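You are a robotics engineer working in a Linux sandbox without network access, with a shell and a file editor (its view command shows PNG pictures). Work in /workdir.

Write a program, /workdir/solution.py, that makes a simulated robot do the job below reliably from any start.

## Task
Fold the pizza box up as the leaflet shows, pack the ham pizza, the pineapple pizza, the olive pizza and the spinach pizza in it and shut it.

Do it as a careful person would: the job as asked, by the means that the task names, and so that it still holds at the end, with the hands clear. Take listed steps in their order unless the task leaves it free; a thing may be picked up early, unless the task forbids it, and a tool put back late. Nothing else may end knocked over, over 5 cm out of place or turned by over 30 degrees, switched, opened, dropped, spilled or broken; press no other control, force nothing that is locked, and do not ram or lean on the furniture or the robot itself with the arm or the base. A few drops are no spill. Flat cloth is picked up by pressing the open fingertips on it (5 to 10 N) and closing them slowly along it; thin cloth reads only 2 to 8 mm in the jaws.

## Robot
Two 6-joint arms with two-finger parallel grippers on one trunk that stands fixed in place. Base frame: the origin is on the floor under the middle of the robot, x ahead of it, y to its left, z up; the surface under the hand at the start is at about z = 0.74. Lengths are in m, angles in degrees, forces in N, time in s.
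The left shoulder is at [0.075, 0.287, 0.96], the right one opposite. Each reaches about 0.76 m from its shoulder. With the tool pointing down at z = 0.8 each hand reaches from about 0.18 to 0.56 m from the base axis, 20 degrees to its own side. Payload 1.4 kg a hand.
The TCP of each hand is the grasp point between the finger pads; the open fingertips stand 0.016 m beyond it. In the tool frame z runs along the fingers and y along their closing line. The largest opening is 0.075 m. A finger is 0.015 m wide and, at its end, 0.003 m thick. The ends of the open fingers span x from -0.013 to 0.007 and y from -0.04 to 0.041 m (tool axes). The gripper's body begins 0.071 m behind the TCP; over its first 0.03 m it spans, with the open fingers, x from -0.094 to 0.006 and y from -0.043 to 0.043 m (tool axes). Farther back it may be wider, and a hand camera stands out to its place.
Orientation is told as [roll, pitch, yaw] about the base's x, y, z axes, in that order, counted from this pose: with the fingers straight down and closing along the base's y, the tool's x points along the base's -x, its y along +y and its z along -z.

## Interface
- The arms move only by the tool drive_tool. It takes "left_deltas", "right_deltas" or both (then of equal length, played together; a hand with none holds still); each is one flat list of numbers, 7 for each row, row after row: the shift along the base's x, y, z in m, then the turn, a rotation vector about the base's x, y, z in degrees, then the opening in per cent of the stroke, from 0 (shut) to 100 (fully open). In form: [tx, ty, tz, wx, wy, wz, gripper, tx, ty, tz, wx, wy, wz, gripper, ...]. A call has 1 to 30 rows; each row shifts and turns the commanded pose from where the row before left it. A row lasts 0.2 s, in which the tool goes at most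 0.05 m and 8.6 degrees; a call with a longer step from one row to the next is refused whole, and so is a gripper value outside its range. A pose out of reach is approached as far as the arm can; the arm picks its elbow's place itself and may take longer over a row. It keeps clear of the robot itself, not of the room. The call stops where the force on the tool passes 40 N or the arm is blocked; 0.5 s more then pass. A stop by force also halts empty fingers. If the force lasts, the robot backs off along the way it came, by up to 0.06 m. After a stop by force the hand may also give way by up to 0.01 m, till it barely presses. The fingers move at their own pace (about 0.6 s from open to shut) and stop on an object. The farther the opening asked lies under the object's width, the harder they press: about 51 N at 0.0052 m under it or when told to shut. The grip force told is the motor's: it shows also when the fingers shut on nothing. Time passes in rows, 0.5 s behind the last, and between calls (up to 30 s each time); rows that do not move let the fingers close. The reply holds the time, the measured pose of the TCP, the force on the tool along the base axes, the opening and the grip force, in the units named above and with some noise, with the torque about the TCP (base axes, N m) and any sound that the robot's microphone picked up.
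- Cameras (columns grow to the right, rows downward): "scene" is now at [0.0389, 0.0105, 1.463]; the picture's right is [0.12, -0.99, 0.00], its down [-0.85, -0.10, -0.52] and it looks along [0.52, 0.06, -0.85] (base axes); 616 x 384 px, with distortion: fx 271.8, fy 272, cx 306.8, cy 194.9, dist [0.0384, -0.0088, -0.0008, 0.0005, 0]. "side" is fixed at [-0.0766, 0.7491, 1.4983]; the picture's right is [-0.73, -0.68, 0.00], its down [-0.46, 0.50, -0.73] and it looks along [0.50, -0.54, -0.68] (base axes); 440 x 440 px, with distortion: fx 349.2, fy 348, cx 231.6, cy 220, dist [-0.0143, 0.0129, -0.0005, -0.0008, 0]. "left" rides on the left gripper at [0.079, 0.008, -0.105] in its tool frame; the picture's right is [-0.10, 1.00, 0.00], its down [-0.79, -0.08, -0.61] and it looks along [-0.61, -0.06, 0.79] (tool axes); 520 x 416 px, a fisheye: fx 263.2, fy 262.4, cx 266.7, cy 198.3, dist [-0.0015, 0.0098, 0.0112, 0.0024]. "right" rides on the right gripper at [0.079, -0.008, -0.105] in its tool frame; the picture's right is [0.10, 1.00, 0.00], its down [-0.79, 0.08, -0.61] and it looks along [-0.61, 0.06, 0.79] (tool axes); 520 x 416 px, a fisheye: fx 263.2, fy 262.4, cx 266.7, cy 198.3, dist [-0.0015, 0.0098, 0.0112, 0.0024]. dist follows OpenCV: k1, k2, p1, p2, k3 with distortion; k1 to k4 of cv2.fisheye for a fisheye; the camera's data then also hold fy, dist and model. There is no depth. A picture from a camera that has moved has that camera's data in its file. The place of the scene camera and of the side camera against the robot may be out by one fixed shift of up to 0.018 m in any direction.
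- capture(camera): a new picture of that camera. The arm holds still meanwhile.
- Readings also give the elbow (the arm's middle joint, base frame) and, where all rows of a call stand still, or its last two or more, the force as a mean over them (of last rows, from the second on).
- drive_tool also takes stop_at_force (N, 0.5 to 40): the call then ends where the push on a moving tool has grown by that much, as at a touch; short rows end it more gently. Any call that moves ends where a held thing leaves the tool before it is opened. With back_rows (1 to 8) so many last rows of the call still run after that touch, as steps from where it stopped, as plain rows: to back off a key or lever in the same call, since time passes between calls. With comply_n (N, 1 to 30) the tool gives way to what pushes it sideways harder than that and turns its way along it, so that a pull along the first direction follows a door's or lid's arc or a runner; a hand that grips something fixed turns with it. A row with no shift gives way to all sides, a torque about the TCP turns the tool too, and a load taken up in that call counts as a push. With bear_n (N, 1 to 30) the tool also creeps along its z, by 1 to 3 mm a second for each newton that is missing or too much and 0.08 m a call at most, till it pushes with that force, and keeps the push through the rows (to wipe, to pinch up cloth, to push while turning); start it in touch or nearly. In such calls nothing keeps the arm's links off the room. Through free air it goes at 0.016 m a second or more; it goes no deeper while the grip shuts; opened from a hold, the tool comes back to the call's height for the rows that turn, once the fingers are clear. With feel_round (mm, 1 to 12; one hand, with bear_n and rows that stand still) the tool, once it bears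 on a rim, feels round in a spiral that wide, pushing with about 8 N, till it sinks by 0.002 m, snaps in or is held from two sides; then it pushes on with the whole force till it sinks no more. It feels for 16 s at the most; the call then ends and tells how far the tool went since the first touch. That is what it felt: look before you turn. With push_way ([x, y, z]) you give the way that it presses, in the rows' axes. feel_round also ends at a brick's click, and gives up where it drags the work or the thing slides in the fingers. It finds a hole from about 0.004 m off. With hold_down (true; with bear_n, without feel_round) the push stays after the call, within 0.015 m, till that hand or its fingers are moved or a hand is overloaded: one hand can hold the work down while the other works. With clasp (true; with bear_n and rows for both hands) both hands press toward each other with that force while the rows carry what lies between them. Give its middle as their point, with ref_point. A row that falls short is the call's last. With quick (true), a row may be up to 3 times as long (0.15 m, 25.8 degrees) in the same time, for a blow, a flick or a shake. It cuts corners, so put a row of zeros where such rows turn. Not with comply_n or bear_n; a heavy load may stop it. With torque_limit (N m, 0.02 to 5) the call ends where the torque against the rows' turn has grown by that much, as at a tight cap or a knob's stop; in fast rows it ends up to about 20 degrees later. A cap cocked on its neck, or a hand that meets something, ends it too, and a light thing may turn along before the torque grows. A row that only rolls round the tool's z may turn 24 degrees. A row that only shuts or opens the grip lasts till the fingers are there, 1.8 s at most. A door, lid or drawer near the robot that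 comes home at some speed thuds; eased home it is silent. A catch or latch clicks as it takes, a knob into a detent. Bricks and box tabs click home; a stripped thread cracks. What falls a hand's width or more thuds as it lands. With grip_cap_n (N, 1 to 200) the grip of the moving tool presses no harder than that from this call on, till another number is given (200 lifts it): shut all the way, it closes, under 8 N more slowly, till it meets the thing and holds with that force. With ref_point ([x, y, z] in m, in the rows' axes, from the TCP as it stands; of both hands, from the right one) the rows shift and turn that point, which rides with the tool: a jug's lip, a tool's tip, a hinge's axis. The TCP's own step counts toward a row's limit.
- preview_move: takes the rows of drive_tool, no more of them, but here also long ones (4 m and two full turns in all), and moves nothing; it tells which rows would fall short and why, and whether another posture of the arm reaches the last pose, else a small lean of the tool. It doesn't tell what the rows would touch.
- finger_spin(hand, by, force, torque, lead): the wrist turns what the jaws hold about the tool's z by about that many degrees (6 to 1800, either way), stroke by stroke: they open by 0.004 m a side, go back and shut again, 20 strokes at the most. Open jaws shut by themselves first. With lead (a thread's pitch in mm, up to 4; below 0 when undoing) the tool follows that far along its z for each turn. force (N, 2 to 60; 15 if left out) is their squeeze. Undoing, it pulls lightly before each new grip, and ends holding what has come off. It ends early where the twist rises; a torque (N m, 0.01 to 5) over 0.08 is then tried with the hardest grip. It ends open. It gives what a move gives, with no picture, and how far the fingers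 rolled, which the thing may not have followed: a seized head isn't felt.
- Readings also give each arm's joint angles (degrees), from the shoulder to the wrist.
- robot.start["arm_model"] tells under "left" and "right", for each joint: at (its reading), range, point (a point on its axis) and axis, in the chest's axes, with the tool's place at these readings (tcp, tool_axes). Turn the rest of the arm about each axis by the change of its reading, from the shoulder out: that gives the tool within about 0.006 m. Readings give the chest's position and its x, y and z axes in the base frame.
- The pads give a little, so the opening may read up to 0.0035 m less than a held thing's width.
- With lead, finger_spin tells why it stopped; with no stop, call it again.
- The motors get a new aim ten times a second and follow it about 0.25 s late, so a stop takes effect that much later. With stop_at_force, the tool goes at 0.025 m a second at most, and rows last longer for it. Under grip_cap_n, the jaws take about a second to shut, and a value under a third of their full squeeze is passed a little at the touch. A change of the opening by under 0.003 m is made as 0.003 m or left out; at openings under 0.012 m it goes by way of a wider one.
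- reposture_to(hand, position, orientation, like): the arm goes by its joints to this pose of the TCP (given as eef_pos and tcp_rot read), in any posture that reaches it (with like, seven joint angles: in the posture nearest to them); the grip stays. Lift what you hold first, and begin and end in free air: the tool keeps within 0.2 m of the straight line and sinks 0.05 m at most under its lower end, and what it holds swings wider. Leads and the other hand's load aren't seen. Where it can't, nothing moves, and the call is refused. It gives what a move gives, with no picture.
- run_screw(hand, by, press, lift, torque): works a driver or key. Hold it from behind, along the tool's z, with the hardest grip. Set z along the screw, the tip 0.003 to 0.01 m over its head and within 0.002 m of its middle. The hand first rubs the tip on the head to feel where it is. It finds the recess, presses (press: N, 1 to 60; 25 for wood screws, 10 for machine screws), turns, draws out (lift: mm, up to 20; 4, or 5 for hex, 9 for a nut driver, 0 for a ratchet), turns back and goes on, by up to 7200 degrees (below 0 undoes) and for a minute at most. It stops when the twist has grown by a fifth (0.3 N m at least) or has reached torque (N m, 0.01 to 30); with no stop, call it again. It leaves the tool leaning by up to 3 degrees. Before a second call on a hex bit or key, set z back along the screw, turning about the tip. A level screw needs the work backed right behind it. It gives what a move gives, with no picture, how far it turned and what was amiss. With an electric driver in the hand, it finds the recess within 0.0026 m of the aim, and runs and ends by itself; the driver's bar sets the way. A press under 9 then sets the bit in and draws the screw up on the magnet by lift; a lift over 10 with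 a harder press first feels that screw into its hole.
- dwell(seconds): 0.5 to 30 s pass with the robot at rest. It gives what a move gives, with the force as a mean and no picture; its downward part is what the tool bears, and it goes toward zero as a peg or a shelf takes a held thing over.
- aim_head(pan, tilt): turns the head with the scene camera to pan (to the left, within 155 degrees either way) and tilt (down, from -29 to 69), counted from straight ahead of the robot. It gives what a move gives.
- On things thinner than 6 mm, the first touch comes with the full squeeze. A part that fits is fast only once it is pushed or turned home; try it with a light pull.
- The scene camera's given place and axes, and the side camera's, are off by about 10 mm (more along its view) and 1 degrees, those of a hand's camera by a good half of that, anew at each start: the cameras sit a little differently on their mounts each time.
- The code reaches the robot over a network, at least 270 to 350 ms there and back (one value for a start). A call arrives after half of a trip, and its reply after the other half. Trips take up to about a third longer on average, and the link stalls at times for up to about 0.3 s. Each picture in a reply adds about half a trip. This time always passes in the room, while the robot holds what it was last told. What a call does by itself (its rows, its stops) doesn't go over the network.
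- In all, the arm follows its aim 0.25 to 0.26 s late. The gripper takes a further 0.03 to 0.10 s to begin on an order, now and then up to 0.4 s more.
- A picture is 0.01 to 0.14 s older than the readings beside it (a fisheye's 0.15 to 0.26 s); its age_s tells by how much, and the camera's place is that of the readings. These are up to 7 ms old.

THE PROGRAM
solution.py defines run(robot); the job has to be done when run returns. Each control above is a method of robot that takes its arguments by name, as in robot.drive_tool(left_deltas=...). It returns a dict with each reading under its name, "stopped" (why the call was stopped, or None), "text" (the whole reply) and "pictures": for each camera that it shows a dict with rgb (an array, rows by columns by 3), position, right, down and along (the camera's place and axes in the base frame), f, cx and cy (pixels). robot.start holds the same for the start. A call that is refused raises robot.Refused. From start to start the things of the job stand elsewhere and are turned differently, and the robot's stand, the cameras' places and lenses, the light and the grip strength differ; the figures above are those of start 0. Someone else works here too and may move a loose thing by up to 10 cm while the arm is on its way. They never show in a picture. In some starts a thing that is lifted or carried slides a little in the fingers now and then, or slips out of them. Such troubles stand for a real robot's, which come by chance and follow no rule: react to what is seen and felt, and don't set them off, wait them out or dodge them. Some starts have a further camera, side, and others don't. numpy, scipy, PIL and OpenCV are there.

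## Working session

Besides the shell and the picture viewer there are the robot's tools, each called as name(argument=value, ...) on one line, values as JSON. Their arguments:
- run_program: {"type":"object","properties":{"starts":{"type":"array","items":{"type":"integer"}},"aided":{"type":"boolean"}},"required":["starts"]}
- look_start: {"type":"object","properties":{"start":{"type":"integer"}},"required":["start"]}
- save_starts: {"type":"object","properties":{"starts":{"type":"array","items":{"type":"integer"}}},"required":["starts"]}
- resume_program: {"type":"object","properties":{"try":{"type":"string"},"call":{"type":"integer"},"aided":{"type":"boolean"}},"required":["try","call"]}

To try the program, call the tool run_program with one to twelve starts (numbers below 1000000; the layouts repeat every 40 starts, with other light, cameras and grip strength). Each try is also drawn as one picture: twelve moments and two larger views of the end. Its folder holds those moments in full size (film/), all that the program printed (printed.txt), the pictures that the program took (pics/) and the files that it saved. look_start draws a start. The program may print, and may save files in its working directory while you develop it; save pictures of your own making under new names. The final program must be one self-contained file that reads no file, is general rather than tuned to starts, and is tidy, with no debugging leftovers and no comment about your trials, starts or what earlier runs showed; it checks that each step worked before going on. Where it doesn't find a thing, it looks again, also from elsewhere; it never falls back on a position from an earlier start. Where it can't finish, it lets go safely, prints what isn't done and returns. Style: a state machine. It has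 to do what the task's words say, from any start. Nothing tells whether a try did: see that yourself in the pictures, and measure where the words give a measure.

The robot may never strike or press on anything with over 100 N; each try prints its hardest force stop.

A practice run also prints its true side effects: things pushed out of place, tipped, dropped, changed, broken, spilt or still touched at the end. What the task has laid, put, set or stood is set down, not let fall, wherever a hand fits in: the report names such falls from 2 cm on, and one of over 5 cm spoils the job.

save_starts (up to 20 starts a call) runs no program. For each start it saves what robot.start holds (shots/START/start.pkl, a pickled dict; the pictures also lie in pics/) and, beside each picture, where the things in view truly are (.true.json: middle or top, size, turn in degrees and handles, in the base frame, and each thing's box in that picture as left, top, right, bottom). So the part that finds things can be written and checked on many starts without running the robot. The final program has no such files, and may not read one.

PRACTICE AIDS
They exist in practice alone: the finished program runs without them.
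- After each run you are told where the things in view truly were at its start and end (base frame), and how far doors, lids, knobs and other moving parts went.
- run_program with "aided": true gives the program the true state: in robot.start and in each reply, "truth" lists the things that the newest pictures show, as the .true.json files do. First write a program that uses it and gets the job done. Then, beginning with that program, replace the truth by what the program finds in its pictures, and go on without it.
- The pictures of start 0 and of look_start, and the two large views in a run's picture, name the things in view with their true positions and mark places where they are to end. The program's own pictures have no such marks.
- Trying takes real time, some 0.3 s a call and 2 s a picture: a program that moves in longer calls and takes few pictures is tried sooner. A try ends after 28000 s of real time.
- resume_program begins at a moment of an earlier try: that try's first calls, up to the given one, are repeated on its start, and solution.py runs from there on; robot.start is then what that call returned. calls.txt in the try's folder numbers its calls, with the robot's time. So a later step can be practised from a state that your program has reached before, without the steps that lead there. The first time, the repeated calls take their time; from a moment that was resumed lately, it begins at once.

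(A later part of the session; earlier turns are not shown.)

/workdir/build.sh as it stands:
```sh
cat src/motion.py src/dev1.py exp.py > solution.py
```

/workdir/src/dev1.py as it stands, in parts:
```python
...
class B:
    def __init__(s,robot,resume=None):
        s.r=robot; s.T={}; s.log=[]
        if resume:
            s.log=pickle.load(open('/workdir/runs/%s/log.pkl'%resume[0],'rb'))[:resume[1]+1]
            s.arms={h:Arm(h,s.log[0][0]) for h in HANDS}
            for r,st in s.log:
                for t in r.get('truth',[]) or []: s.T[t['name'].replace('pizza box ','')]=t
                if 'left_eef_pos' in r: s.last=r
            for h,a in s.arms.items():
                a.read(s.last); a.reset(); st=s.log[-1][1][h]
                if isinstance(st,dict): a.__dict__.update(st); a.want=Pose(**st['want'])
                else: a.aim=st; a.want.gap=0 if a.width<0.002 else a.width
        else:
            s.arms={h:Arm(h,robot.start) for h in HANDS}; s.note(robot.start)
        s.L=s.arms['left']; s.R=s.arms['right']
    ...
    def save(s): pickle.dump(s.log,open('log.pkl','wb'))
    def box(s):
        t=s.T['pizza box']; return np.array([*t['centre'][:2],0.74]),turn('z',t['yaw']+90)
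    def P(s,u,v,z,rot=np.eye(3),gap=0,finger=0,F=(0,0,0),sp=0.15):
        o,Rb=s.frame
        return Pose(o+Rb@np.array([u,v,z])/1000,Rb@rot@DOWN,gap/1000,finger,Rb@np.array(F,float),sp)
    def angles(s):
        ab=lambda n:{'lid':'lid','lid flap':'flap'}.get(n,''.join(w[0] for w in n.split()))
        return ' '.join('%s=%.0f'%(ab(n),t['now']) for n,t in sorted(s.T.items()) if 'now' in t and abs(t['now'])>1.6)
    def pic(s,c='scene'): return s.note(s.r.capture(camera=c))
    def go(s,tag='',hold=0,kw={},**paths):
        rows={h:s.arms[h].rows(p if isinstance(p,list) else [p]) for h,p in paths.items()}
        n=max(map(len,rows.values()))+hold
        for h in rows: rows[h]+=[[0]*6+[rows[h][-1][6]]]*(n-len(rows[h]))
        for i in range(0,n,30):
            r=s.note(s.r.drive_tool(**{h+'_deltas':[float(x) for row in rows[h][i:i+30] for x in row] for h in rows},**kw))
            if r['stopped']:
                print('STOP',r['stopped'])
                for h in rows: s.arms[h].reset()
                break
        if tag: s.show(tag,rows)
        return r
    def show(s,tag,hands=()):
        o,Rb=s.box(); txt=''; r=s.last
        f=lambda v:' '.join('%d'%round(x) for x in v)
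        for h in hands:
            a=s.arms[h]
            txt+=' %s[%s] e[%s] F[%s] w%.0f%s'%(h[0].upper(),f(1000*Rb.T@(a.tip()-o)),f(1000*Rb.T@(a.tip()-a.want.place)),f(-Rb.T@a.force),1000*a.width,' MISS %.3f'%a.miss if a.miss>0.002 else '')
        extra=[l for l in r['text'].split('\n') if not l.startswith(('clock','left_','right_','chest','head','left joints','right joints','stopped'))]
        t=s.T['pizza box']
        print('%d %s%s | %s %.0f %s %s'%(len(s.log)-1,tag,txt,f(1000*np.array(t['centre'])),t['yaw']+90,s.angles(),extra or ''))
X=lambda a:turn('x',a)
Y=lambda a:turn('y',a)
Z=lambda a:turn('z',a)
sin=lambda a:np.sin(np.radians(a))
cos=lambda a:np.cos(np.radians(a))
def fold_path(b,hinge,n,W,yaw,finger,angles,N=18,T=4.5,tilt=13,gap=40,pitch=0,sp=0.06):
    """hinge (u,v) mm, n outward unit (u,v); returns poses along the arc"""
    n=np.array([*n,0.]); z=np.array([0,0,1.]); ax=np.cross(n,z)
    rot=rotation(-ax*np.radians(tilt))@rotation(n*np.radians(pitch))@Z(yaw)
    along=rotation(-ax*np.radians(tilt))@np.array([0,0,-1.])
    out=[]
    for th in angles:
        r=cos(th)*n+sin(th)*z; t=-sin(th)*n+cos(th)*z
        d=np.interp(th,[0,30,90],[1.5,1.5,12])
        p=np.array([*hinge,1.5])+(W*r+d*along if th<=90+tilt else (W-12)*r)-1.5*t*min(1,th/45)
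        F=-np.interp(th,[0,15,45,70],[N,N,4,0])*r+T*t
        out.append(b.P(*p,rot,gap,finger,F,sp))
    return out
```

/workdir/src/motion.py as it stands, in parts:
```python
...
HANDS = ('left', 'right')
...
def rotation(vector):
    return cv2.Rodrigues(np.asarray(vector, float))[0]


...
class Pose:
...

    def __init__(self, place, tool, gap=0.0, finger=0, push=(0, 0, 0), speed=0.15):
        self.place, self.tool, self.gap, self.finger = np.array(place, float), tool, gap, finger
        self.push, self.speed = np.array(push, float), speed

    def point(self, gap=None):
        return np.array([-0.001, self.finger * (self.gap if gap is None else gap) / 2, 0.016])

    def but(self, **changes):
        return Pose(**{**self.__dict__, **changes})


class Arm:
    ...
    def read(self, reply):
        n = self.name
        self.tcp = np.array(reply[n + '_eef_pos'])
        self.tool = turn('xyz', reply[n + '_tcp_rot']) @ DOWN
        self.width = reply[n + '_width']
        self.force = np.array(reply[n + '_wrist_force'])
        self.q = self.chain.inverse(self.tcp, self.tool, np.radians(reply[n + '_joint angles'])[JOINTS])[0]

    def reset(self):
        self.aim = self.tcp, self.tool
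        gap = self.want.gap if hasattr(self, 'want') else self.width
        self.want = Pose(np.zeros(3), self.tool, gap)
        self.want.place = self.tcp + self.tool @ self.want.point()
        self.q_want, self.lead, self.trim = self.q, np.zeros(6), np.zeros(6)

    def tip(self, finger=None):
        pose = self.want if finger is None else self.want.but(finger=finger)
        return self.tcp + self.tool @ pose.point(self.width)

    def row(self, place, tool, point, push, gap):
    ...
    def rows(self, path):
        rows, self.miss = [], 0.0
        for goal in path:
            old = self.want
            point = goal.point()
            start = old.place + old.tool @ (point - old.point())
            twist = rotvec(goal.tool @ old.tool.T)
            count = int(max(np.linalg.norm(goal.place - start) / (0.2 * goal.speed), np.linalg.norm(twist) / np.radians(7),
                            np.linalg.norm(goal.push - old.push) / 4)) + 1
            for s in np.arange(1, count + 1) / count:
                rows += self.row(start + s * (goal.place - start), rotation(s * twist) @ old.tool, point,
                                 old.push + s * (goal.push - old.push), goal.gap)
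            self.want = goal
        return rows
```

```bash
cd /workdir && python3 - <<'EOF'
s=open('src/dev1.py').read()
s=s.replace("for h in rows: s.arms[h].reset()","for h in HANDS: s.arms[h].reset()")
s=s.replace("w%.0f%s'%(h[0].upper(),","M[%s] w%.0f%s'%(h[0].upper(),").replace("f(-Rb.T@a.force),1000*a.width","f(-Rb.T@a.force),f(-10*Rb.T@np.array(r[h+'_moment'])),1000*a.width")
s=s.replace("s.last=r\n            for a in s.arms.values(): a.read(r)","s.last=r\n            for a in s.arms.values(): a.read(r)")
s=s.replace("'right joints','stopped')","'right joints','stopped','stops so')")
open('src/dev1.py','w').write(s)
EOF
cat > exp.py <<'EOF'
def run(robot):
    b=B(robot,('014_start0',25)); b.frame=b.box(); P=b.P
    b.go('up',left=P(-10,135,90,X(-35)),right=P(20,-20,70,X(30)))
    b.go('over',left=P(0,200,150,X(-10)),right=P(-60,-150,60,X(7),72,-1),hold=2)
    b.go('low',right=[P(-60,-150,5,X(7),72,-1,sp=0.1),P(-60,-150,0,X(7),72,-1,F=(0,0,-4))],hold=2)
    b.pic('scene')
    b.go('edge',right=P(-60,-138,0,X(7),72,-1,F=(0,3,-5),sp=0.03),hold=1)
    b.frame=b.box()
    b.go('press',right=P(-60,-142,0,X(7),72,-1,F=(0,0,-22),sp=0.03),hold=1)
    for k in range(1,7):
        s=k/6; tilt=7-10*s; gap=72-14*s; f=-1+2*s
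        w=(f+1)/2*gap
        b.go('roll%.0f'%tilt,right=P(-60,-142+w*cos(tilt),max(w*sin(tilt),3*s),X(tilt),gap,f,F=(0,0,-24),sp=0.03))
    b.pic('right')
    for tilt,gap in ((-7,57),(-12,56),(-18,54),(-25,52),(-35,48)):
        b.go('roll%.0f'%tilt,right=P(-60,-84,3,X(tilt),gap,1,F=(0,0,-24),sp=0.03))
    b.pic('right')
    b.save()
EOF
sh build.sh
```

```text
(no output)
```

resume_program(try="014_start0", call=25, aided=true)

```text
start 0: the program ran to its end; ended at 82 s after 19 calls; force stops 1, the hardest at 42 N; side effects: pizza box is still touched; picture: runs/017_start0/film.png
truly, at the start (base frame, m): pizza box middle [0.373, 0.142, 0.741], turned -92.0 degrees; ham pizza middle [0.41, -0.065, 0.759], turned 70.0 degrees; pizza box inside top [0.374, 0.142, 0.743], turned -92.0 degrees; pineapple pizza middle [0.379, -0.15, 0.759], turned 140.0 degrees; olive pizza middle [0.494, -0.096, 0.759], turned -150.0 degrees; spinach pizza middle [0.463, -0.181, 0.759], turned -80.0 degrees; small beech board middle [0.437, -0.123, 0.745], turned 70.0 degrees; pizza box right front ear middle [0.254, 0.028, 0.741], turned to -0.0 degrees (shut 90.0, open 0.0); pizza box front wall middle [0.26, 0.146, 0.741], turned to -0.0 degrees (shut 90.0, open 0.0); pizza box wall top middle [0.232, 0.147, 0.741], turned to -0.0 degrees (shut 90.0, open 0.0); pizza box inner wall middle [0.205, 0.148, 0.741], turned to 0.0 degrees (shut 90.0, open 0.0); pizza box right side middle [0.369, 0.024, 0.741], turned to 0.0 degrees (shut 90.0, open 0.0); pizza box left front ear middle [0.262, 0.264, 0.741], turned to -0.0 degrees (shut 90.0, open 0.0); pizza box left side middle [0.376, 0.261, 0.741], turned to 0.0 degrees (shut 90.0, open 0.0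); napkin middle [0.536, -0.398, 0.759], its own corners [[0.519, -0.476, 0.741], [0.457, -0.378, 0.741], [0.627, -0.301, 0.741], [0.66, -0.479, 0.741]], 32% lying open; pizza box right back ear middle [0.482, 0.021, 0.741], turned to 0.0 degrees (shut 90.0, open 0.0)
truly, at the end (base frame, m): pizza box middle [0.373, 0.143, 0.741], turned -91.0 degrees; ham pizza middle [0.41, -0.066, 0.759], turned 70.0 degrees; pizza box inside top [0.375, 0.143, 0.743], turned -91.0 degrees; pineapple pizza middle [0.379, -0.15, 0.759], turned 140.0 degrees; olive pizza middle [0.494, -0.097, 0.759], turned -150.0 degrees; spinach pizza middle [0.463, -0.181, 0.759], turned -80.0 degrees; pizza box right front ear middle [0.257, 0.026, 0.742], turned to 0.2 degrees (shut 90.0, open 0.0); pizza box right side middle [0.372, 0.024, 0.742], turned to 0.3 degrees (shut 90.0, open 0.0); pizza box front wall middle [0.26, 0.144, 0.742], turned to 0.3 degrees (shut 90.0, open 0.0); pizza box wall top middle [0.232, 0.144, 0.742], turned to -0.0 degrees (shut 90.0, open 0.0); pizza box inner wall middle [0.206, 0.144, 0.742], turned to -0.0 degrees (shut 90.0, open 0.0); pizza box left side middle [0.374, 0.244, 0.765], turned to 73.4 degrees (shut 90.0, open 0.0); pizza box right back ear middle [0.485, 0.024, 0.742], turned to 0.1 degrees (shut 90.0, open 0.0); pizza box back wall middle [0.486, 0.142, 0.742], turned to 0.0 degrees (shut 90.0, open 0.0); pizza box left back ear middle [0.487, 0.243, 0.764], turned to -0.6 degrees (shut 90.0, open 0.0); small beech board middle [0.437, -0.123, 0.745], turned 70.0 degrees
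truly, parts that move: pizza box right front ear turns from 90 (shut) to 0 (open) degrees: -0 at the start, -0 to 0.2 on the way, 0.2 at the end; pizza box front wall turns from 90 (shut) to 0 (open) degrees: -0 at the start, -0 to 0.3 on the way, 0.3 at the end; pizza box wall top turns from 90 (shut) to 0 (open) degrees: -0 at the start, -0 to -0 on the way, -0 at the end; pizza box inner wall turns from 90 (shut) to 0 (open) degrees: 0 at the start, 0 to 0 on the way, -0 at the end; pizza box right side turns from 90 (shut) to 0 (open) degrees: 0 at the start, 0 to 0.3 on the way, 0.3 at the end; pizza box left front ear turns from 90 (shut) to 0 (open) degrees: -0 at the start, -0.6 to -0 on the way, -0.6 at the end; pizza box left side turns from 90 (shut) to 0 (open) degrees: 0 at the start, 0 to 73.6 on the way, 73.4 at the end; pizza box right back ear turns from 90 (shut) to 0 (open) degrees: 0 at the start, 0 to 0.1 on the way, 0.1 at the end
26 up L[-7 137 93] e[3 1 3] F[-4 -3 2] M[1 1 0] w0 R[27 -13 74] e[7 6 4] F[2 2 2] M[-1 1 0] w0 | 373 141 741 -1 ls=74 
27 over L[1 202 151] e[1 1 1] F[2 0 3] M[1 1 1] w0 R[-59 -150 57] e[1 -1 -3] F[-5 -2 2] M[-1 0 0] w72 | 373 141 741 -1 ls=74 
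28 low R[-62 -152 2] e[-2 -3 2] F[-2 -1 -10] M[3 -1 0] w71 | 373 141 741 -1 ls=74 
30 edge R[-63 -150 2] e[-3 -13 2] F[4 12 -9] M[2 0 -1] w72 | 373 141 741 -1 ls=74 
31 press R[-60 -154 1] e[0 -12 1] F[-3 -3 -21] M[9 -1 1] w71 | 373 141 741 -1 ls=74 
32 roll5 R[-62 -141 1] e[-2 -11 0] F[1 4 -26] M[8 -1 -1] w71 | 373 141 741 -1 ls=74 
33 roll4 R[-63 -130 1] e[-3 -11 -1] F[3 7 -27] M[-8 2 0] w67 | 373 141 741 -1 ls=74 
34 roll2 R[-63 -118 2] e[-3 -8 0] F[2 8 -26] M[-10 1 0] w64 | 373 141 741 -1 ls=74 
35 roll0 R[-63 -107 2] e[-3 -7 0] F[1 8 -26] M[-11 1 0] w64 | 373 141 741 -1 ls=74 
36 roll-1 R[-63 -95 2] e[-3 -5 0] F[1 5 -25] M[-11 1 -1] w60 | 373 140 741 -1 ls=74 
37 roll-3 R[-63 -86 2] e[-3 -2 -1] F[2 6 -24] M[-10 1 0] w60 | 373 140 741 -1 ls=74 
39 roll-7 R[-62 -85 3] e[-2 -2 0] F[2 5 -24] M[-9 0 0] w56 | 373 140 741 -1 ls=74 
40 roll-12 R[-63 -85 4] e[-3 -2 1] F[2 5 -26] M[-8 0 0] w56 | 373 140 741 -1 ls=74 
41 roll-18 R[-63 -84 5] e[-3 -1 2] F[2 6 -25] M[-9 0 0] w54 | 373 140 741 -1 ls=74 
STOP stopped in row 1 (right hand): the force on the tool passed its limit at 42 N (the readings are from after the stop); the commanded pose is now the measured one
42 roll-25 R[-60 -110 19] e[0 0 0] F[-5 -6 -5] M[-2 0 0] w47 MISS 0.045 | 373 143 741 -1 ls=73 
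43 roll-35 R[-62 -89 10] e[-2 -3 7] F[-8 -11 -3] M[-1 0 0] w48 MISS 0.105 | 373 143 741 -1 ls=73 ['right hand out of reach, approached as far as the arm can: row 1 (row 1: joint 4 at its end (1 is at the shoulder); short by 0.029 m and 6.0 degrees)']
```

```bash
cd /workdir && cat > exp.py <<'EOF'
def pinch_lift(b,h,u,v,W,pitch=0,F=25,rolls=(5,10,15,20,30,40),d=18):
    P=b.P; sg=np.sign(v); a=b.arms[h]; gap=min(75,W+d+7); f=-sg
    R=lambda t:X(-sg*t)@Y(pitch)   # t>0: outer finger lower
    vi=v-sg*d; t=-4
    b.go('hover',**{h:P(u,vi,50,R(t),gap,f)},hold=1)
    r=b.go('land',**{h:[P(u,vi,8,R(t),gap,f,sp=0.1),P(u,vi,3,R(t),gap,f,F=(0,0,-F))]},hold=2)
    share=lambda r:0.5+sg*(b.frame[1].T@np.array(r[h+'_moment']))[0]/(F*gap/1000)
    print('share',share(r))
    for k in range(14):
        t+=1
        r=b.go(**{h:P(u,vi,3,R(t),gap,f*0.6,F=(0,0,-F)).but(place=P(u,vi+sg*0.2*gap,3+0.2*gap*sin(-t)).place)})
        print('t %d share %.2f'%(t,share(r)),end='; ')
        if share(r)>0.25: break
    for g in (gap-5,gap-9,gap-13):
        r=b.go('close%d'%g,**{h:P(u,vi,3,R(t),g,f*0.6,F=(0,0,-F)).but(place=P(u,vi+sg*0.2*g,3+0.2*g*sin(-t)).place)},hold=1)
        print('   grip',r[h+'_grasp_force'],'share %.2f'%share(r))
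    t0=t
    for k in rolls:
        gg=g-k*0.15
        r=b.go('roll%d'%k,**{h:P(u,vi+sg*4,3,R(t0-k),gg,f,F=(0,0,-F))})
        print('   grip',r[h+'_grasp_force'])
    b.pic(h)
    b.go('open',**{h:P(u,vi+sg*4,3,R(t0-k),75,f,F=(0,0,-10))},hold=1)
    b.go('up',**{h:P(u,vi+sg*4,80,R(0),75,f)})
def run(robot):
    b=B(robot,('014_start0',25)); b.frame=b.box(); P=b.P
    b.go('up',left=P(-10,135,90,X(-35)),right=P(20,-20,70,X(30)))
    b.go('over',left=P(0,100,120,X(-10)),right=P(-20,-350,150,X(7),72,-1),hold=0)
    b.pic()
    pinch_lift(b,'left',-50,-94,48)
    b.frame=b.box()
    b.go('over',left=P(150,70,100,Y(-20)))
    b.pic()
    pinch_lift(b,'left',200,91,38,pitch=-20)
    b.pic()
    b.save()
EOF
sh build.sh
```

```text
(no output)
```

resume_program(try="014_start0", call=25, aided=true)

```text
start 0: the program ran to its end; ended at 123 s after 46 calls; force stops 0; side effects: none; picture: runs/018_start0/film.png
truly, at the start (base frame, m): pizza box middle [0.373, 0.142, 0.741], turned -92.0 degrees; ham pizza middle [0.41, -0.065, 0.759], turned 70.0 degrees; pizza box inside top [0.374, 0.142, 0.743], turned -92.0 degrees; pineapple pizza middle [0.379, -0.15, 0.759], turned 140.0 degrees; olive pizza middle [0.494, -0.096, 0.759], turned -150.0 degrees; spinach pizza middle [0.463, -0.181, 0.759], turned -80.0 degrees; small beech board middle [0.437, -0.123, 0.745], turned 70.0 degrees; pizza box right front ear middle [0.254, 0.028, 0.741], turned to -0.0 degrees (shut 90.0, open 0.0); pizza box front wall middle [0.26, 0.146, 0.741], turned to -0.0 degrees (shut 90.0, open 0.0); pizza box wall top middle [0.232, 0.147, 0.741], turned to -0.0 degrees (shut 90.0, open 0.0); pizza box inner wall middle [0.205, 0.148, 0.741], turned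 to 0.0 degrees (shut 90.0, open 0.0); pizza box right side middle [0.369, 0.024, 0.741], turned to 0.0 degrees (shut 90.0, open 0.0); pizza box left front ear middle [0.262, 0.264, 0.741], turned to -0.0 degrees (shut 90.0, open 0.0); pizza box left side middle [0.376, 0.261, 0.741], turned to 0.0 degrees (shut 90.0, open 0.0); napkin middle [0.536, -0.398, 0.759], its own corners [[0.519, -0.476, 0.741], [0.457, -0.378, 0.741], [0.627, -0.301, 0.741], [0.66, -0.479, 0.741]], 32% lying open; pizza box right back ear middle [0.482, 0.021, 0.741], turned to 0.0 degrees (shut 90.0, open 0.0)
truly, at the end (base frame, m): pizza box middle [0.371, 0.144, 0.742], turned -92.0 degrees; ham pizza middle [0.41, -0.066, 0.759], turned 70.0 degrees; pizza box inside top [0.373, 0.144, 0.743], turned -92.0 degrees; pineapple pizza middle [0.379, -0.151, 0.759], turned 140.0 degrees; olive pizza middle [0.494, -0.097, 0.759], turned -150.0 degrees; spinach pizza middle [0.464, -0.182, 0.759], turned -80.0 degrees; pizza box left lid wing middle [0.6, 0.242, 0.748], turned to 20.9 degrees (shut 90.0, open 0.0); pizza box left back ear middle [0.488, 0.241, 0.764], turned to -0.6 degrees (shut 90.0, open 0.0); pizza box lid middle [0.592, 0.135, 0.741], turned to 0.1 degrees (shut 90.0, open 0.0); pizza box back wall middle [0.484, 0.14, 0.742], turned to -0.1 degrees (shut 90.0, open 0.0); small beech board middle [0.437, -0.124, 0.745], turned 70.0 degrees; pizza box lid flap middle [0.696, 0.131, 0.742], turned to 0.4 degrees (shut 90.0, open 0.0); pizza box left side middle [0.375, 0.245, 0.765], turned to 73.0 degrees (shut 90.0, open 0.0); pizza box right lid wing middle [0.591, 0.027, 0.742], turned to 0.1 degrees (shut 90.0, open 0.0); pizza box right back ear middle [0.479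, 0.022, 0.744], turned to 0.1 degrees (shut 90.0, open 0.0); pizza box right side middle [0.366, 0.027, 0.744], turned to 6.7 degrees (shut 90.0, open 0.0)
truly, parts that move: pizza box right front ear turns from 90 (shut) to 0 (open) degrees: -0 at the start, -0 to 0.7 on the way, 0.7 at the end; pizza box front wall turns from 90 (shut) to 0 (open) degrees: -0 at the start, -0 to 0.7 on the way, 0.7 at the end; pizza box wall top turns from 90 (shut) to 0 (open) degrees: -0 at the start, -0.1 to -0 on the way, -0.1 at the end; pizza box inner wall turns from 90 (shut) to 0 (open) degrees: 0 at the start, 0 to 0 on the way, -0 at the end; pizza box right side turns from 90 (shut) to 0 (open) degrees: 0 at the start, 0 to 25.8 on the way, 6.7 at the end; pizza box left front ear turns from 90 (shut) to 0 (open) degrees: -0 at the start, -0.6 to -0 on the way, -0.6 at the end; pizza box left side turns from 90 (shut) to 0 (open) degrees: 0 at the start, 0 to 73.6 on the way, 73 at the end; pizza box right back ear turns from 90 (shut) to 0 (open) degrees: 0 at the start, 0 to 0.2 on the way, 0.1 at the end
1 ls=73 rs=2 
   grip 10.9 share 0.07
39 roll5 L[-52 -79 2] e[-2 2 -1] F[-1 4 -22] M[-9 -1 0] w62 | 373 143 741 -1 ls=73 rs=7 
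   grip 14.5
40 roll10 L[-52 -79 2] e[-2 2 -1] F[-1 5 -21] M[-10 0 -1] w61 | 373 143 741 -1 ls=73 rs=13 
   grip 11.9
41 roll15 L[-53 -78 2] e[-3 3 -1] F[-2 4 -21] M[-10 -1 -1] w61 | 373 143 741 -1 ls=73 rs=20 
   grip 13.3
42 roll20 L[-53 -77 2] e[-3 4 -1] F[-1 4 -21] M[-9 0 -1] w60 | 373 143 741 -1 ls=73 rs=26 
   grip 10.4
43 roll30 L[-53 -83 2] e[-3 2 -1] F[-2 3 -21] M[-6 0 -1] w54 | 374 146 741 -2 ls=73 rs=7 
   grip 0.1
44 roll40 L[-54 -83 1] e[-4 3 -2] F[0 1 -26] M[-5 1 0] w53 | 374 147 741 -2 ls=73 rs=7 
   grip 0.0
46 open L[-51 -87 5] e[-2 -1 2] F[1 -2 -5] M[0 0 1] w74 | 374 147 741 -2 ls=73 rs=7 
47 up L[-43 -97 79] e[7 -11 -1] F[5 -5 0] M[0 0 1] w75 | 375 147 741 -2 ls=73 rs=7 
48 over L[147 73 100] e[-3 3 0] F[9 -1 0] M[0 -1 0] w0 | 375 147 741 -2 ls=73 rs=7 
50 hover L[200 75 51] e[0 2 1] F[11 0 0] M[1 1 0] w63 | 375 147 741 -2 ls=73 rs=7 
51 land L[188 76 -4] e[-13 3 -7] F[-4 0 -28] M[9 1 -1] w63 | 374 147 742 -2 ls=73 rs=7 
share -0.08945173601694234
t -3 share 0.00; t -2 share 0.04; t -1 share 0.04; t 0 share 0.07; t 1 share 0.05; t 2 share 0.16; t 3 share 0.27; 59 close58 L[188 86 -2] e[-12 3 -5] F[1 0 -25] M[3 1 1] w60 | 375 148 742 -2 ls=73 rs=7 
   grip 6.6 share 0.29
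60 close54 L[188 86 -3] e[-12 4 -5] F[2 -1 -26] M[4 1 0] w56 | 375 149 742 -2 ls=73 rs=7 
   grip 6.3 share 0.22
61 close50 L[188 87 -2] e[-12 6 -5] F[3 -4 -25] M[7 1 2] w53 | 375 149 742 -2 ls=73 rs=7 
   grip 15.4 share 0.08
62 roll5 L[188 77 -2] e[-12 2 -5] F[3 -2 -26] M[9 1 0] w52 | 375 149 742 -2 llw=4 ls=73 rs=7 
   grip 15.2
63 roll10 L[188 76 -2] e[-12 1 -5] F[3 -3 -26] M[9 1 0] w52 | 375 149 742 -2 llw=11 ls=73 rs=7 
   grip 14.0
64 roll15 L[189 77 -2] e[-11 2 -5] F[3 -4 -25] M[8 1 1] w50 | 375 149 742 -2 llw=18 ls=73 rs=7 
   grip 14.8
65 roll20 L[189 76 -1] e[-11 1 -4] F[2 -2 -26] M[8 1 0] w50 | 375 149 742 -2 llw=25 ls=73 rs=7 
   grip 12.4
66 roll30 L[190 76 -1] e[-10 1 -4] F[3 -4 -26] M[6 1 -1] w47 | 375 149 742 -2 llw=37 ls=73 rs=7 
   grip 7.1
STOP stopped in row 2 (left hand): the held thing left the tool; the commanded pose is now the measured one
67 roll40 L[196 103 18] e[0 0 0] F[-4 2 -3] M[2 1 0] w44 | 373 145 742 -2 llw=21 ls=73 rs=7 
   grip 0.0
69 open L[194 91 4] e[-7 9 1] F[-6 3 -10] M[1 0 -1] w74 | 373 145 742 -3 llw=21 ls=73 rs=7 
70 up L[199 86 65] e[-5 6 -15] F[3 0 3] M[0 1 -1] w75 | 371 144 742 -2 llw=21 ls=73 rs=7
```

```bash
cd /workdir
python3 - <<'EOF'
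s=open('src/motion.py').read()
s=s.replace("push=(0, 0, 0), speed=0.15):","push=(0, 0, 0), speed=0.15, grip=False):")
s=s.replace("self.push, self.speed = np.array(push, float), speed","self.push, self.speed, self.grip = np.array(push, float), speed, grip")
s=s.replace("""            point = goal.point()
            start = old.place + old.tool @ (point - old.point())
""","")
s=s.replace("""            count = int(max(np.linalg.norm(goal.place - start) / (0.2 * goal.speed), np.linalg.norm(twist) / np.radians(7),
                            np.linalg.norm(goal.push - old.push) / 4)) + 1""","""            count = int(max(np.linalg.norm(goal.place - old.place) / (0.2 * goal.speed), np.linalg.norm(twist) / np.radians(7),
                            np.linalg.norm(goal.push - old.push) / 5, abs(goal.gap - old.gap) / 0.02)) + 1""")
s=s.replace("""                rows += self.row(start + s * (goal.place - start), rotation(s * twist) @ old.tool, point,
                                 old.push + s * (goal.push - old.push), goal.gap)""","""                rows += self.row(old.place + s * (goal.place - old.place), rotation(s * twist) @ old.tool,
                                 old.point() + s * (goal.point() - old.point()), old.push + s * (goal.push - old.push),
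                                 0.0 if goal.grip else old.gap + s * (goal.gap - old.gap))""")
open('src/motion.py','w').write(s)
s=open('src/dev1.py').read()
s=s[:s.index('def fold_path')]
s=s.replace("F=(0,0,0),sp=0.15):","F=(0,0,0),sp=0.15,grip=False):").replace("np.array(F,float),sp)","np.array(F,float),sp,grip)")
s=s.replace("""        rows={h:s.arms[h].rows""","""        kw=dict(kw)
        if cap: kw['grip_cap_n']=cap
        rows={h:s.arms[h].rows""").replace("kw={},**paths","kw={},cap=None,**paths")
s=s.replace("w%.0f%s'","w%.0f/%.0f%s'").replace("1000*a.width,' MISS","1000*a.width,r[h+'_grasp_force'],' MISS")
s=s.replace("print('%d %s%s | %s %.0f %s %s'%(len(s.log)-1,tag,txt,f(1000*np.array(t['centre'])),t['yaw']+90,s.angles(),extra or ''))",
"""ang=s.angles().split(); new=[x for x in ang if x not in s.shown]+[x.split('=')[0]+'=0' for x in s.shown if x.split('=')[0] not in [y.split('=')[0] for y in ang]]; s.shown=ang
        print('%d %s%s | %s %.0f %s %s'%(len(s.log)-1,tag,txt,f(1000*np.array(t['centre'])),t['yaw']+90,' '.join(new),extra or ''))""").replace("s.r=robot;","s.r=robot; s.shown=[];")
s+='''UP=np.array([0,0,1.])
def lean(n,deg): return rotation(np.cross(UP,[n[0],n[1],0])*np.radians(deg))
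class Flap:
    def __init__(s,b,h,c,n,W,yaw=0,pitch=0):
        s.b,s.h,s.W=b,h,W; s.c=np.array([*c,0.]); s.n=np.array([*n,0.]); s.a=b.arms[h]
        y=Z(yaw)[:,1]; s.f=-np.sign(y@s.n); s.base=Z(yaw)@Y(pitch); s.t0=0
    def pose(s,d,t,gap,F,z=3,share=0,**k):
        R=lean(s.n,t+s.t0)@s.base; p=s.c-d*s.n+z*UP-s.f*share*gap*R[:,1]
        return s.b.P(*p,R,gap,s.f*(1-2*share),F=(0,0,-F),**k)
    def go(s,tag,p,**k): return s.b.go(tag,**{s.h:p},**k)
    def share(s,r,F):
        m=s.b.frame[1].T@np.array(r[s.h+'_moment']); return 0.5-m@np.cross(UP,s.n)/(F*s.a.width)
    def level(s,d,gap,F,t=-3):
        s.go('',s.pose(d,t,gap,0,50),hold=1)
        r=s.go('land',[s.pose(d,t,gap,0,8,sp=0.1),s.pose(d,t,gap,F)],hold=1)
        for k in range(14):
            t+=1; r=s.go('',s.pose(d,t,gap,F,share=0.2))
            if s.share(r,F)>0.25: break
        print('level',t,'%.2f'%s.share(r,F)); s.t0+=t
'''
open('src/dev1.py','w').write(s)
EOF
cat > exp.py <<'EOF'
def run(robot):
    b=B(robot,('014_start0',25)); b.frame=b.box(); P=b.P
    b.go('',left=P(-10,135,90,X(-35)),right=P(20,-20,70,X(30)))
    b.go('',left=P(0,100,120,X(-10)),right=P(-20,-350,150,X(7),72,-1),hold=0)
    b.pic()
    f=Flap(b,'left',(-50,-94),(0,-1),48); F=27; d=18
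    f.level(d,73,F)
    f.go('shut',f.pose(d,0,48+d,F,share=0.2,grip=True),cap=18,hold=2)
    for k,(roll,back) in enumerate(((35,-1),(40,-3),(40,-3),(40,0))):
        w=1000*f.a.width
        f.go('roll',f.pose(d,-roll*.5,w-1,F,grip=True),cap=18)
        f.go('roll',f.pose(d,-roll,w-5,F,grip=True),cap=18)
        if f.a.width<0.02 and k: break
        f.go('open',[f.pose(d,-roll*.8,70,F),f.pose(d,back,73,F)],hold=1)
        f.go('shut',f.pose(d,back,w-3,F,grip=True),cap=18,hold=2)
    b.pic('left')
    b.save()
EOF
sh build.sh
```

```text
(no output)
```

resume_program(try="014_start0", call=25, aided=true)

```text
start 0: the program ran to its end; ended at 107 s after 28 calls; force stops 0; side effects: pizza box is still touched; pizza box right side is still touched; picture: runs/019_start0/film.png
truly, at the start (base frame, m): pizza box middle [0.373, 0.142, 0.741], turned -92.0 degrees; ham pizza middle [0.41, -0.065, 0.759], turned 70.0 degrees; pizza box inside top [0.374, 0.142, 0.743], turned -92.0 degrees; pineapple pizza middle [0.379, -0.15, 0.759], turned 140.0 degrees; olive pizza middle [0.494, -0.096, 0.759], turned -150.0 degrees; spinach pizza middle [0.463, -0.181, 0.759], turned -80.0 degrees; small beech board middle [0.437, -0.123, 0.745], turned 70.0 degrees; pizza box right front ear middle [0.254, 0.028, 0.741], turned to -0.0 degrees (shut 90.0, open 0.0); pizza box front wall middle [0.26, 0.146, 0.741], turned to -0.0 degrees (shut 90.0, open 0.0); pizza box wall top middle [0.232, 0.147, 0.741], turned to -0.0 degrees (shut 90.0, open 0.0); pizza box inner wall middle [0.205, 0.148, 0.741], turned to 0.0 degrees (shut 90.0, open 0.0); pizza box right side middle [0.369, 0.024, 0.741], turned to 0.0 degrees (shut 90.0, open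 0.0); pizza box left front ear middle [0.262, 0.264, 0.741], turned to -0.0 degrees (shut 90.0, open 0.0); pizza box left side middle [0.376, 0.261, 0.741], turned to 0.0 degrees (shut 90.0, open 0.0); napkin middle [0.536, -0.398, 0.759], its own corners [[0.519, -0.476, 0.741], [0.457, -0.378, 0.741], [0.627, -0.301, 0.741], [0.66, -0.479, 0.741]], 32% lying open; pizza box right back ear middle [0.482, 0.021, 0.741], turned to 0.0 degrees (shut 90.0, open 0.0)
truly, at the end (base frame, m): pizza box middle [0.375, 0.143, 0.742], turned -91.0 degrees; ham pizza middle [0.41, -0.066, 0.759], turned 70.0 degrees; pizza box inside top [0.377, 0.143, 0.743], turned -91.0 degrees; pineapple pizza middle [0.379, -0.151, 0.759], turned 140.0 degrees; olive pizza middle [0.494, -0.097, 0.759], turned -150.0 degrees; spinach pizza middle [0.464, -0.182, 0.759], turned -80.0 degrees; pizza box right side middle [0.372, 0.027, 0.751], turned to 24.3 degrees (shut 90.0, open 0.0); pizza box right front ear middle [0.257, 0.029, 0.751], turned to 0.0 degrees (shut 90.0, open 0.0); pizza box front wall middle [0.262, 0.145, 0.742], turned to 0.4 degrees (shut 90.0, open 0.0); pizza box wall top middle [0.234, 0.146, 0.742], turned to -0.0 degrees (shut 90.0, open 0.0); pizza box right back ear middle [0.485, 0.024, 0.751], turned to 0.1 degrees (shut 90.0, open 0.0); pizza box inner wall middle [0.207, 0.146, 0.742], turned to -0.0 degrees (shut 90.0, open 0.0); small beech board middle [0.437, -0.124, 0.745], turned 70.0 degrees; pizza box back wall middle [0.488, 0.14, 0.742], turned to 0.1 degrees (shut 90.0, open 0.0); pizza box left side middle [0.377, 0.243, 0.765], turned to 73.3 degrees (shut 90.0, open 0.0); pizza box left front ear middle [0.262, 0.246, 0.765], turned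 to -0.6 degrees (shut 90.0, open 0.0)
truly, parts that move: pizza box right front ear turns from 90 (shut) to 0 (open) degrees: -0 at the start, -0 to -0 on the way, 0 at the end; pizza box front wall turns from 90 (shut) to 0 (open) degrees: -0 at the start, -0 to 0.5 on the way, 0.4 at the end; pizza box wall top turns from 90 (shut) to 0 (open) degrees: -0 at the start, -0 to -0 on the way, -0 at the end; pizza box inner wall turns from 90 (shut) to 0 (open) degrees: 0 at the start, 0 to 0 on the way, -0 at the end; pizza box right side turns from 90 (shut) to 0 (open) degrees: 0 at the start, 0 to 59.9 on the way, 24.3 at the end; pizza box left front ear turns from 90 (shut) to 0 (open) degrees: -0 at the start, -0.6 to -0 on the way, -0.6 at the end; pizza box left side turns from 90 (shut) to 0 (open) degrees: 0 at the start, 0 to 73.6 on the way, 73.3 at the end; pizza box right back ear turns from 90 (shut) to 0 (open) degrees: 0 at the start, 0 to 0.1 on the way, 0.1 at the end
30 land L[-54 -73 1] e[-4 2 -2] F[1 0 -31] M[-11 -1 1] w73/0 | 373 141 741 -1 ls=74 
level 2 0.80
36 shut L[-52 -88 2] e[-3 -1 -1] F[-2 5 -25] M[-8 -2 1] w67/15 | 372 140 741 -1  
37 roll L[-53 -73 2] e[-4 1 -1] F[-1 4 -23] M[-10 0 -1] w65/15 | 372 140 741 -1 rs=24 
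38 roll L[-53 -79 3] e[-2 -4 0] F[1 0 -20] M[-2 0 0] w21/0 | 374 141 741 -1 ls=73 rs=19 
39 open L[-53 -83 2] e[-2 -8 -1] F[2 -3 -27] M[-9 1 2] w72/0 | 374 141 741 -1  
40 shut L[-52 -81 2] e[-1 -6 -1] F[-1 3 -24] M[-8 -1 0] w58/13 | 374 141 741 -1  
41 roll L[-53 -82 2] e[-2 -7 -1] F[0 5 -21] M[-7 0 -1] w52/10 | 374 141 741 -1 rs=43 
42 roll L[-55 -88 1] e[-4 -13 -2] F[2 9 -24] M[-3 2 -1] w43/9 | 374 141 741 -1 rs=59 
43 open L[-51 -95 2] e[0 -19 -1] F[4 -2 -27] M[-8 0 1] w72/0 | 374 142 742 -1 rs=23 
44 shut L[-50 -94 2] e[1 -18 -1] F[0 5 -24] M[-8 -1 0] w55/0 | 374 142 742 -1  
45 roll L[-52 -92 2] e[-1 -16 -1] F[0 5 -20] M[-5 1 -2] w44/14 | 374 142 742 -1 rs=39 
46 roll L[-54 -90 1] e[-3 -14 -2] F[1 8 -24] M[-4 -1 -1] w43/15 | 374 142 741 -1 rs=59 
47 open L[-51 -95 2] e[1 -19 -1] F[3 -1 -28] M[-8 0 1] w72/0 | 375 142 742 -1 rs=25 
48 shut L[-50 -94 2] e[2 -18 -1] F[0 3 -24] M[-7 0 -1] w51/0 | 375 142 742 -1 rs=23 
49 roll L[-52 -91 1] e[0 -15 -2] F[0 6 -22] M[-5 0 -2] w44/14 | 375 142 742 -1 rs=39 
50 roll L[-53 -89 1] e[-1 -13 -2] F[1 9 -23] M[-3 -1 -2] w42/15 | 375 142 741 -1 rs=60 
51 open L[-50 -96 2] e[1 -19 -1] F[2 -2 -28] M[-8 0 1] w72/0 | 375 143 742 -1 rs=25 
52 shut L[-49 -94 2] e[3 -17 -1] F[0 3 -24] M[-7 0 -1] w52/0 | 375 143 742 -1 rs=24
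```

```bash
cd /workdir && cat > exp.py <<'EOF'
def run(robot):
    b=B(robot,('019_start0',35)); b.frame=b.box(); P=b.P
    f=Flap(b,'left',(-50,-94),(0,-1),48); F=27; d=18; f.t0=1.5
    f.go('shut',f.pose(d,0,48+d,F,share=0.2,grip=True),cap=18,hold=3)
    w=1000*f.a.width
    f.go('roll',f.pose(d,-27,w-3,F,grip=True),cap=18)
    for d,roll,w0,w1 in ((21,48,66,52),(28,35,66,35),(28,35,60,20)):
        t=-0 
        f.go('off',[f.pose(d,-15,70,5),f.pose(d,-5,75,0,z=12)],hold=1)
        f.go('land',f.pose(d,-3,75,F),hold=1)
        f.go('shut',f.pose(d,-3,w0,F,grip=True),cap=12,hold=4)
        for s in (1/3,2/3,1):
            f.go('roll',f.pose(d,-roll*s,w0+(w1-w0)*s,F,grip=True),cap=12)
        if f.a.width<0.02: break
    b.pic('left')
    b.save()
EOF
sh build.sh
```

```text
(no output)
```

resume_program(try="019_start0", call=35, aided=true)

```text
start 0: the program ran to its end; ended at 100 s after 15 calls; force stops 0; side effects: pizza box right side is still touched; picture: runs/020_start0/film.png
truly, at the start (base frame, m): pizza box middle [0.373, 0.142, 0.741], turned -92.0 degrees; ham pizza middle [0.41, -0.065, 0.759], turned 70.0 degrees; pizza box inside top [0.374, 0.142, 0.743], turned -92.0 degrees; pineapple pizza middle [0.379, -0.15, 0.759], turned 140.0 degrees; olive pizza middle [0.494, -0.096, 0.759], turned -150.0 degrees; spinach pizza middle [0.463, -0.181, 0.759], turned -80.0 degrees; small beech board middle [0.437, -0.123, 0.745], turned 70.0 degrees; pizza box right front ear middle [0.254, 0.028, 0.741], turned to -0.0 degrees (shut 90.0, open 0.0); pizza box front wall middle [0.26, 0.146, 0.741], turned to -0.0 degrees (shut 90.0, open 0.0); pizza box wall top middle [0.232, 0.147, 0.741], turned to -0.0 degrees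 (shut 90.0, open 0.0); pizza box inner wall middle [0.205, 0.148, 0.741], turned to 0.0 degrees (shut 90.0, open 0.0); pizza box right side middle [0.369, 0.024, 0.741], turned to 0.0 degrees (shut 90.0, open 0.0); pizza box left front ear middle [0.262, 0.264, 0.741], turned to -0.0 degrees (shut 90.0, open 0.0); pizza box left side middle [0.376, 0.261, 0.741], turned to 0.0 degrees (shut 90.0, open 0.0); napkin middle [0.536, -0.398, 0.759], its own corners [[0.519, -0.476, 0.741], [0.457, -0.378, 0.741], [0.627, -0.301, 0.741], [0.66, -0.479, 0.741]], 32% lying open; pizza box right back ear middle [0.482, 0.021, 0.741], turned to 0.0 degrees (shut 90.0, open 0.0)
truly, at the end (base frame, m): pizza box middle [0.374, 0.141, 0.741], turned -91.0 degrees; ham pizza middle [0.41, -0.067, 0.759], turned 70.0 degrees; pizza box inside top [0.375, 0.141, 0.743], turned -91.0 degrees; pineapple pizza middle [0.379, -0.151, 0.759], turned 140.0 degrees; olive pizza middle [0.494, -0.097, 0.759], turned -150.0 degrees; spinach pizza middle [0.464, -0.182, 0.759], turned -80.0 degrees; pizza box right side middle [0.372, 0.064, 0.758], turned to 137.2 degrees (shut 90.0, open 0.0); pizza box right front ear middle [0.258, 0.064, 0.76], turned to -5.9 degrees (shut 90.0, open 0.0); pizza box front wall middle [0.26, 0.142, 0.742], turned to 0.1 degrees (shut 90.0, open 0.0); pizza box wall top middle [0.233, 0.143, 0.742], turned to -0.0 degrees (shut 90.0, open 0.0); pizza box inner wall middle [0.206, 0.143, 0.742], turned to -0.0 degrees (shut 90.0, open 0.0); pizza box right back ear middle [0.485, 0.06, 0.76], turned to -6.0 degrees (shut 90.0, open 0.0); pizza box left side middle [0.375, 0.241, 0.765], turned to 73.4 degrees (shut 90.0, open 0.0); pizza box back wall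 middle [0.487, 0.139, 0.742], turned to 0.2 degrees (shut 90.0, open 0.0); pizza box left front ear middle [0.26, 0.244, 0.764], turned to -0.6 degrees (shut 90.0, open 0.0); small beech board middle [0.437, -0.124, 0.745], turned 70.0 degrees
truly, parts that move: pizza box right front ear turns from 90 (shut) to 0 (open) degrees: -0 at the start, -5.9 to -0 on the way, -5.9 at the end; pizza box front wall turns from 90 (shut) to 0 (open) degrees: -0 at the start, -0 to 0.2 on the way, 0.1 at the end; pizza box wall top turns from 90 (shut) to 0 (open) degrees: -0 at the start, -0 to -0 on the way, -0 at the end; pizza box inner wall turns from 90 (shut) to 0 (open) degrees: 0 at the start, 0 to 0 on the way, -0 at the end; pizza box right side turns from 90 (shut) to 0 (open) degrees: 0 at the start, 0 to 138 on the way, 137.2 at the end; pizza box left front ear turns from 90 (shut) to 0 (open) degrees: -0 at the start, -0.6 to -0 on the way, -0.6 at the end; pizza box left side turns from 90 (shut) to 0 (open) degrees: 0 at the start, 0 to 73.6 on the way, 73.4 at the end; pizza box right back ear turns from 90 (shut) to 0 (open) degrees: 0 at the start, -6 to 0.1 on the way, -6 at the end
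36 shut L[-52 -87 2] e[-3 0 -1] F[-2 2 -23] M[-9 -2 0] w67/15 | 372 139 741 -1 ls=74 
37 roll L[-55 -73 1] e[-6 2 -2] F[-2 3 -22] M[-8 0 0] w62/9 | 372 140 741 -1 rs=38 
38 off L[-46 -75 12] e[4 -3 0] F[5 -4 -2] M[1 0 0] w75/0 | 373 140 741 -1 rs=14 
39 land L[-51 -69 2] e[-1 3 -1] F[2 -4 -28] M[-10 0 1] w75/0 | 373 140 741 -1  
40 shut L[-49 -68 2] e[1 4 -1] F[-2 4 -25] M[-10 -1 -1] w73/14 | 373 140 741 -1 rs=15 
41 roll L[-51 -65 1] e[-1 7 -2] F[-1 4 -24] M[-10 -1 -2] w70/8 | 373 140 741 -1 rs=35 
42 roll L[-52 -65 1] e[-2 7 -2] F[1 3 -24] M[-5 -1 -2] w62/7 | 373 140 741 -1 rs=59 
43 roll L[-54 -66 -2] e[-4 6 -5] F[0 0 -30] M[-3 2 -1] w53/7 | 373 140 741 -1 rs=83 
44 off L[-48 -69 13] e[3 -3 1] F[5 -5 -2] M[1 0 1] w75/0 | 374 141 742 -1 ls=73 rs=39 
45 land L[-53 -64 2] e[-2 2 -1] F[2 -3 -28] M[-10 0 1] w75/0 | 374 141 741 -1  
46 shut L[-52 -63 2] e[-1 3 -1] F[-2 2 -26] M[-8 -1 0] w59/4 | 374 141 741 -1 rs=56 
47 roll L[-53 -61 2] e[-2 5 -1] F[-1 1 -25] M[-9 -1 0] w42/2 | 374 141 741 -1 rs=85 
48 roll L[-55 -59 1] e[-4 7 -2] F[-2 2 -25] M[-7 0 1] w32/8 | 374 141 741 -1 rs=108 
49 roll L[-56 -67 1] e[-5 -1 -2] F[1 -2 -31] M[0 2 -1] w17/7 | 374 141 741 -1 rbe=-5 rfe=-5 rs=138
```

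```bash
cd /workdir
cat >> src/dev1.py <<'EOF'
def ear_path(b,side,end,angles,r=38,h=33,tilt=20,pitch=0,ths=72):
    e1=np.array([end,0,0.]); e2=np.array([0,side*cos(ths),sin(ths)]); e3=np.array([0,-side*sin(ths),cos(ths)])
    out=[]
    for a in angles:
        d=cos(a)*e1+sin(a)*e3; t=-sin(a)*e1+cos(a)*e3
        back=1.5+7*abs(cos(a))+(14 if t[0]>0 else 4)*abs(sin(a))
        p=np.array([86*end,94*side,1.5])+h*e2+r*d-back*t
        out.append(b.P(*p,lean((0,side),tilt)@Y(pitch),F=t*(1.5 if a>0 else 0),sp=0.08))
    return out
EOF
cat > exp.py <<'EOF'
def run(robot):
    b=B(robot,('020_start0',49)); b.frame=b.box(); P=b.P
    f=Flap(b,'left',(-50,-94),(0,-1),48); f.t0=1.5
    b.go('',left=[f.pose(28,-25,60,10),f.pose(28,-5,75,0,z=10),f.pose(28,0,75,0,z=100)],cap=200)
    b.go('out',left=P(0,200,130,X(-20)),right=P(-20,-200,130,X(20)))
    b.pic(); b.frame=b.box()
    for side,w,o in ((1,'left','right'),(-1,'right','left')):
        hold=lambda z,F=0:P(0,-side*30,z,lean((0,-side),25),F=(0,0,-F))
        b.go('',**{o:hold(100),w:P(0,side*170,110,lean((0,side),20))})
        b.go('hold',**{o:[hold(8),hold(3,12)]},hold=1)
        for end in (-1,1):
            E=lambda a:ear_path(b,side,end,a,pitch=-15 if end>0 else 0)
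            p=E([-20])[0]
            b.go('',**{w:p.but(place=p.place+[0,0,0.05],speed=0.15)})
            b.go('at',**{w:p},hold=1)
            b.go('90',**{w:E([0,30,60,90])})
            b.go('150',**{w:E([120,150])},hold=1)
            p=E([130])[0].but(push=np.zeros(3))
            b.go('off',**{w:[p,p.but(place=p.place+[0,0,0.06])]},hold=1)
        b.go('',**{o:[hold(3),hold(100)],w:P(0,side*170,110,lean((0,side),20))})
        b.pic()
    b.go('out',left=P(0,250,150,X(-20)),right=P(-20,-250,150,X(20)))
    b.pic(); b.pic('side')
    b.show('end')
    b.save()
EOF
sh build.sh
```

```text
(no output)
```

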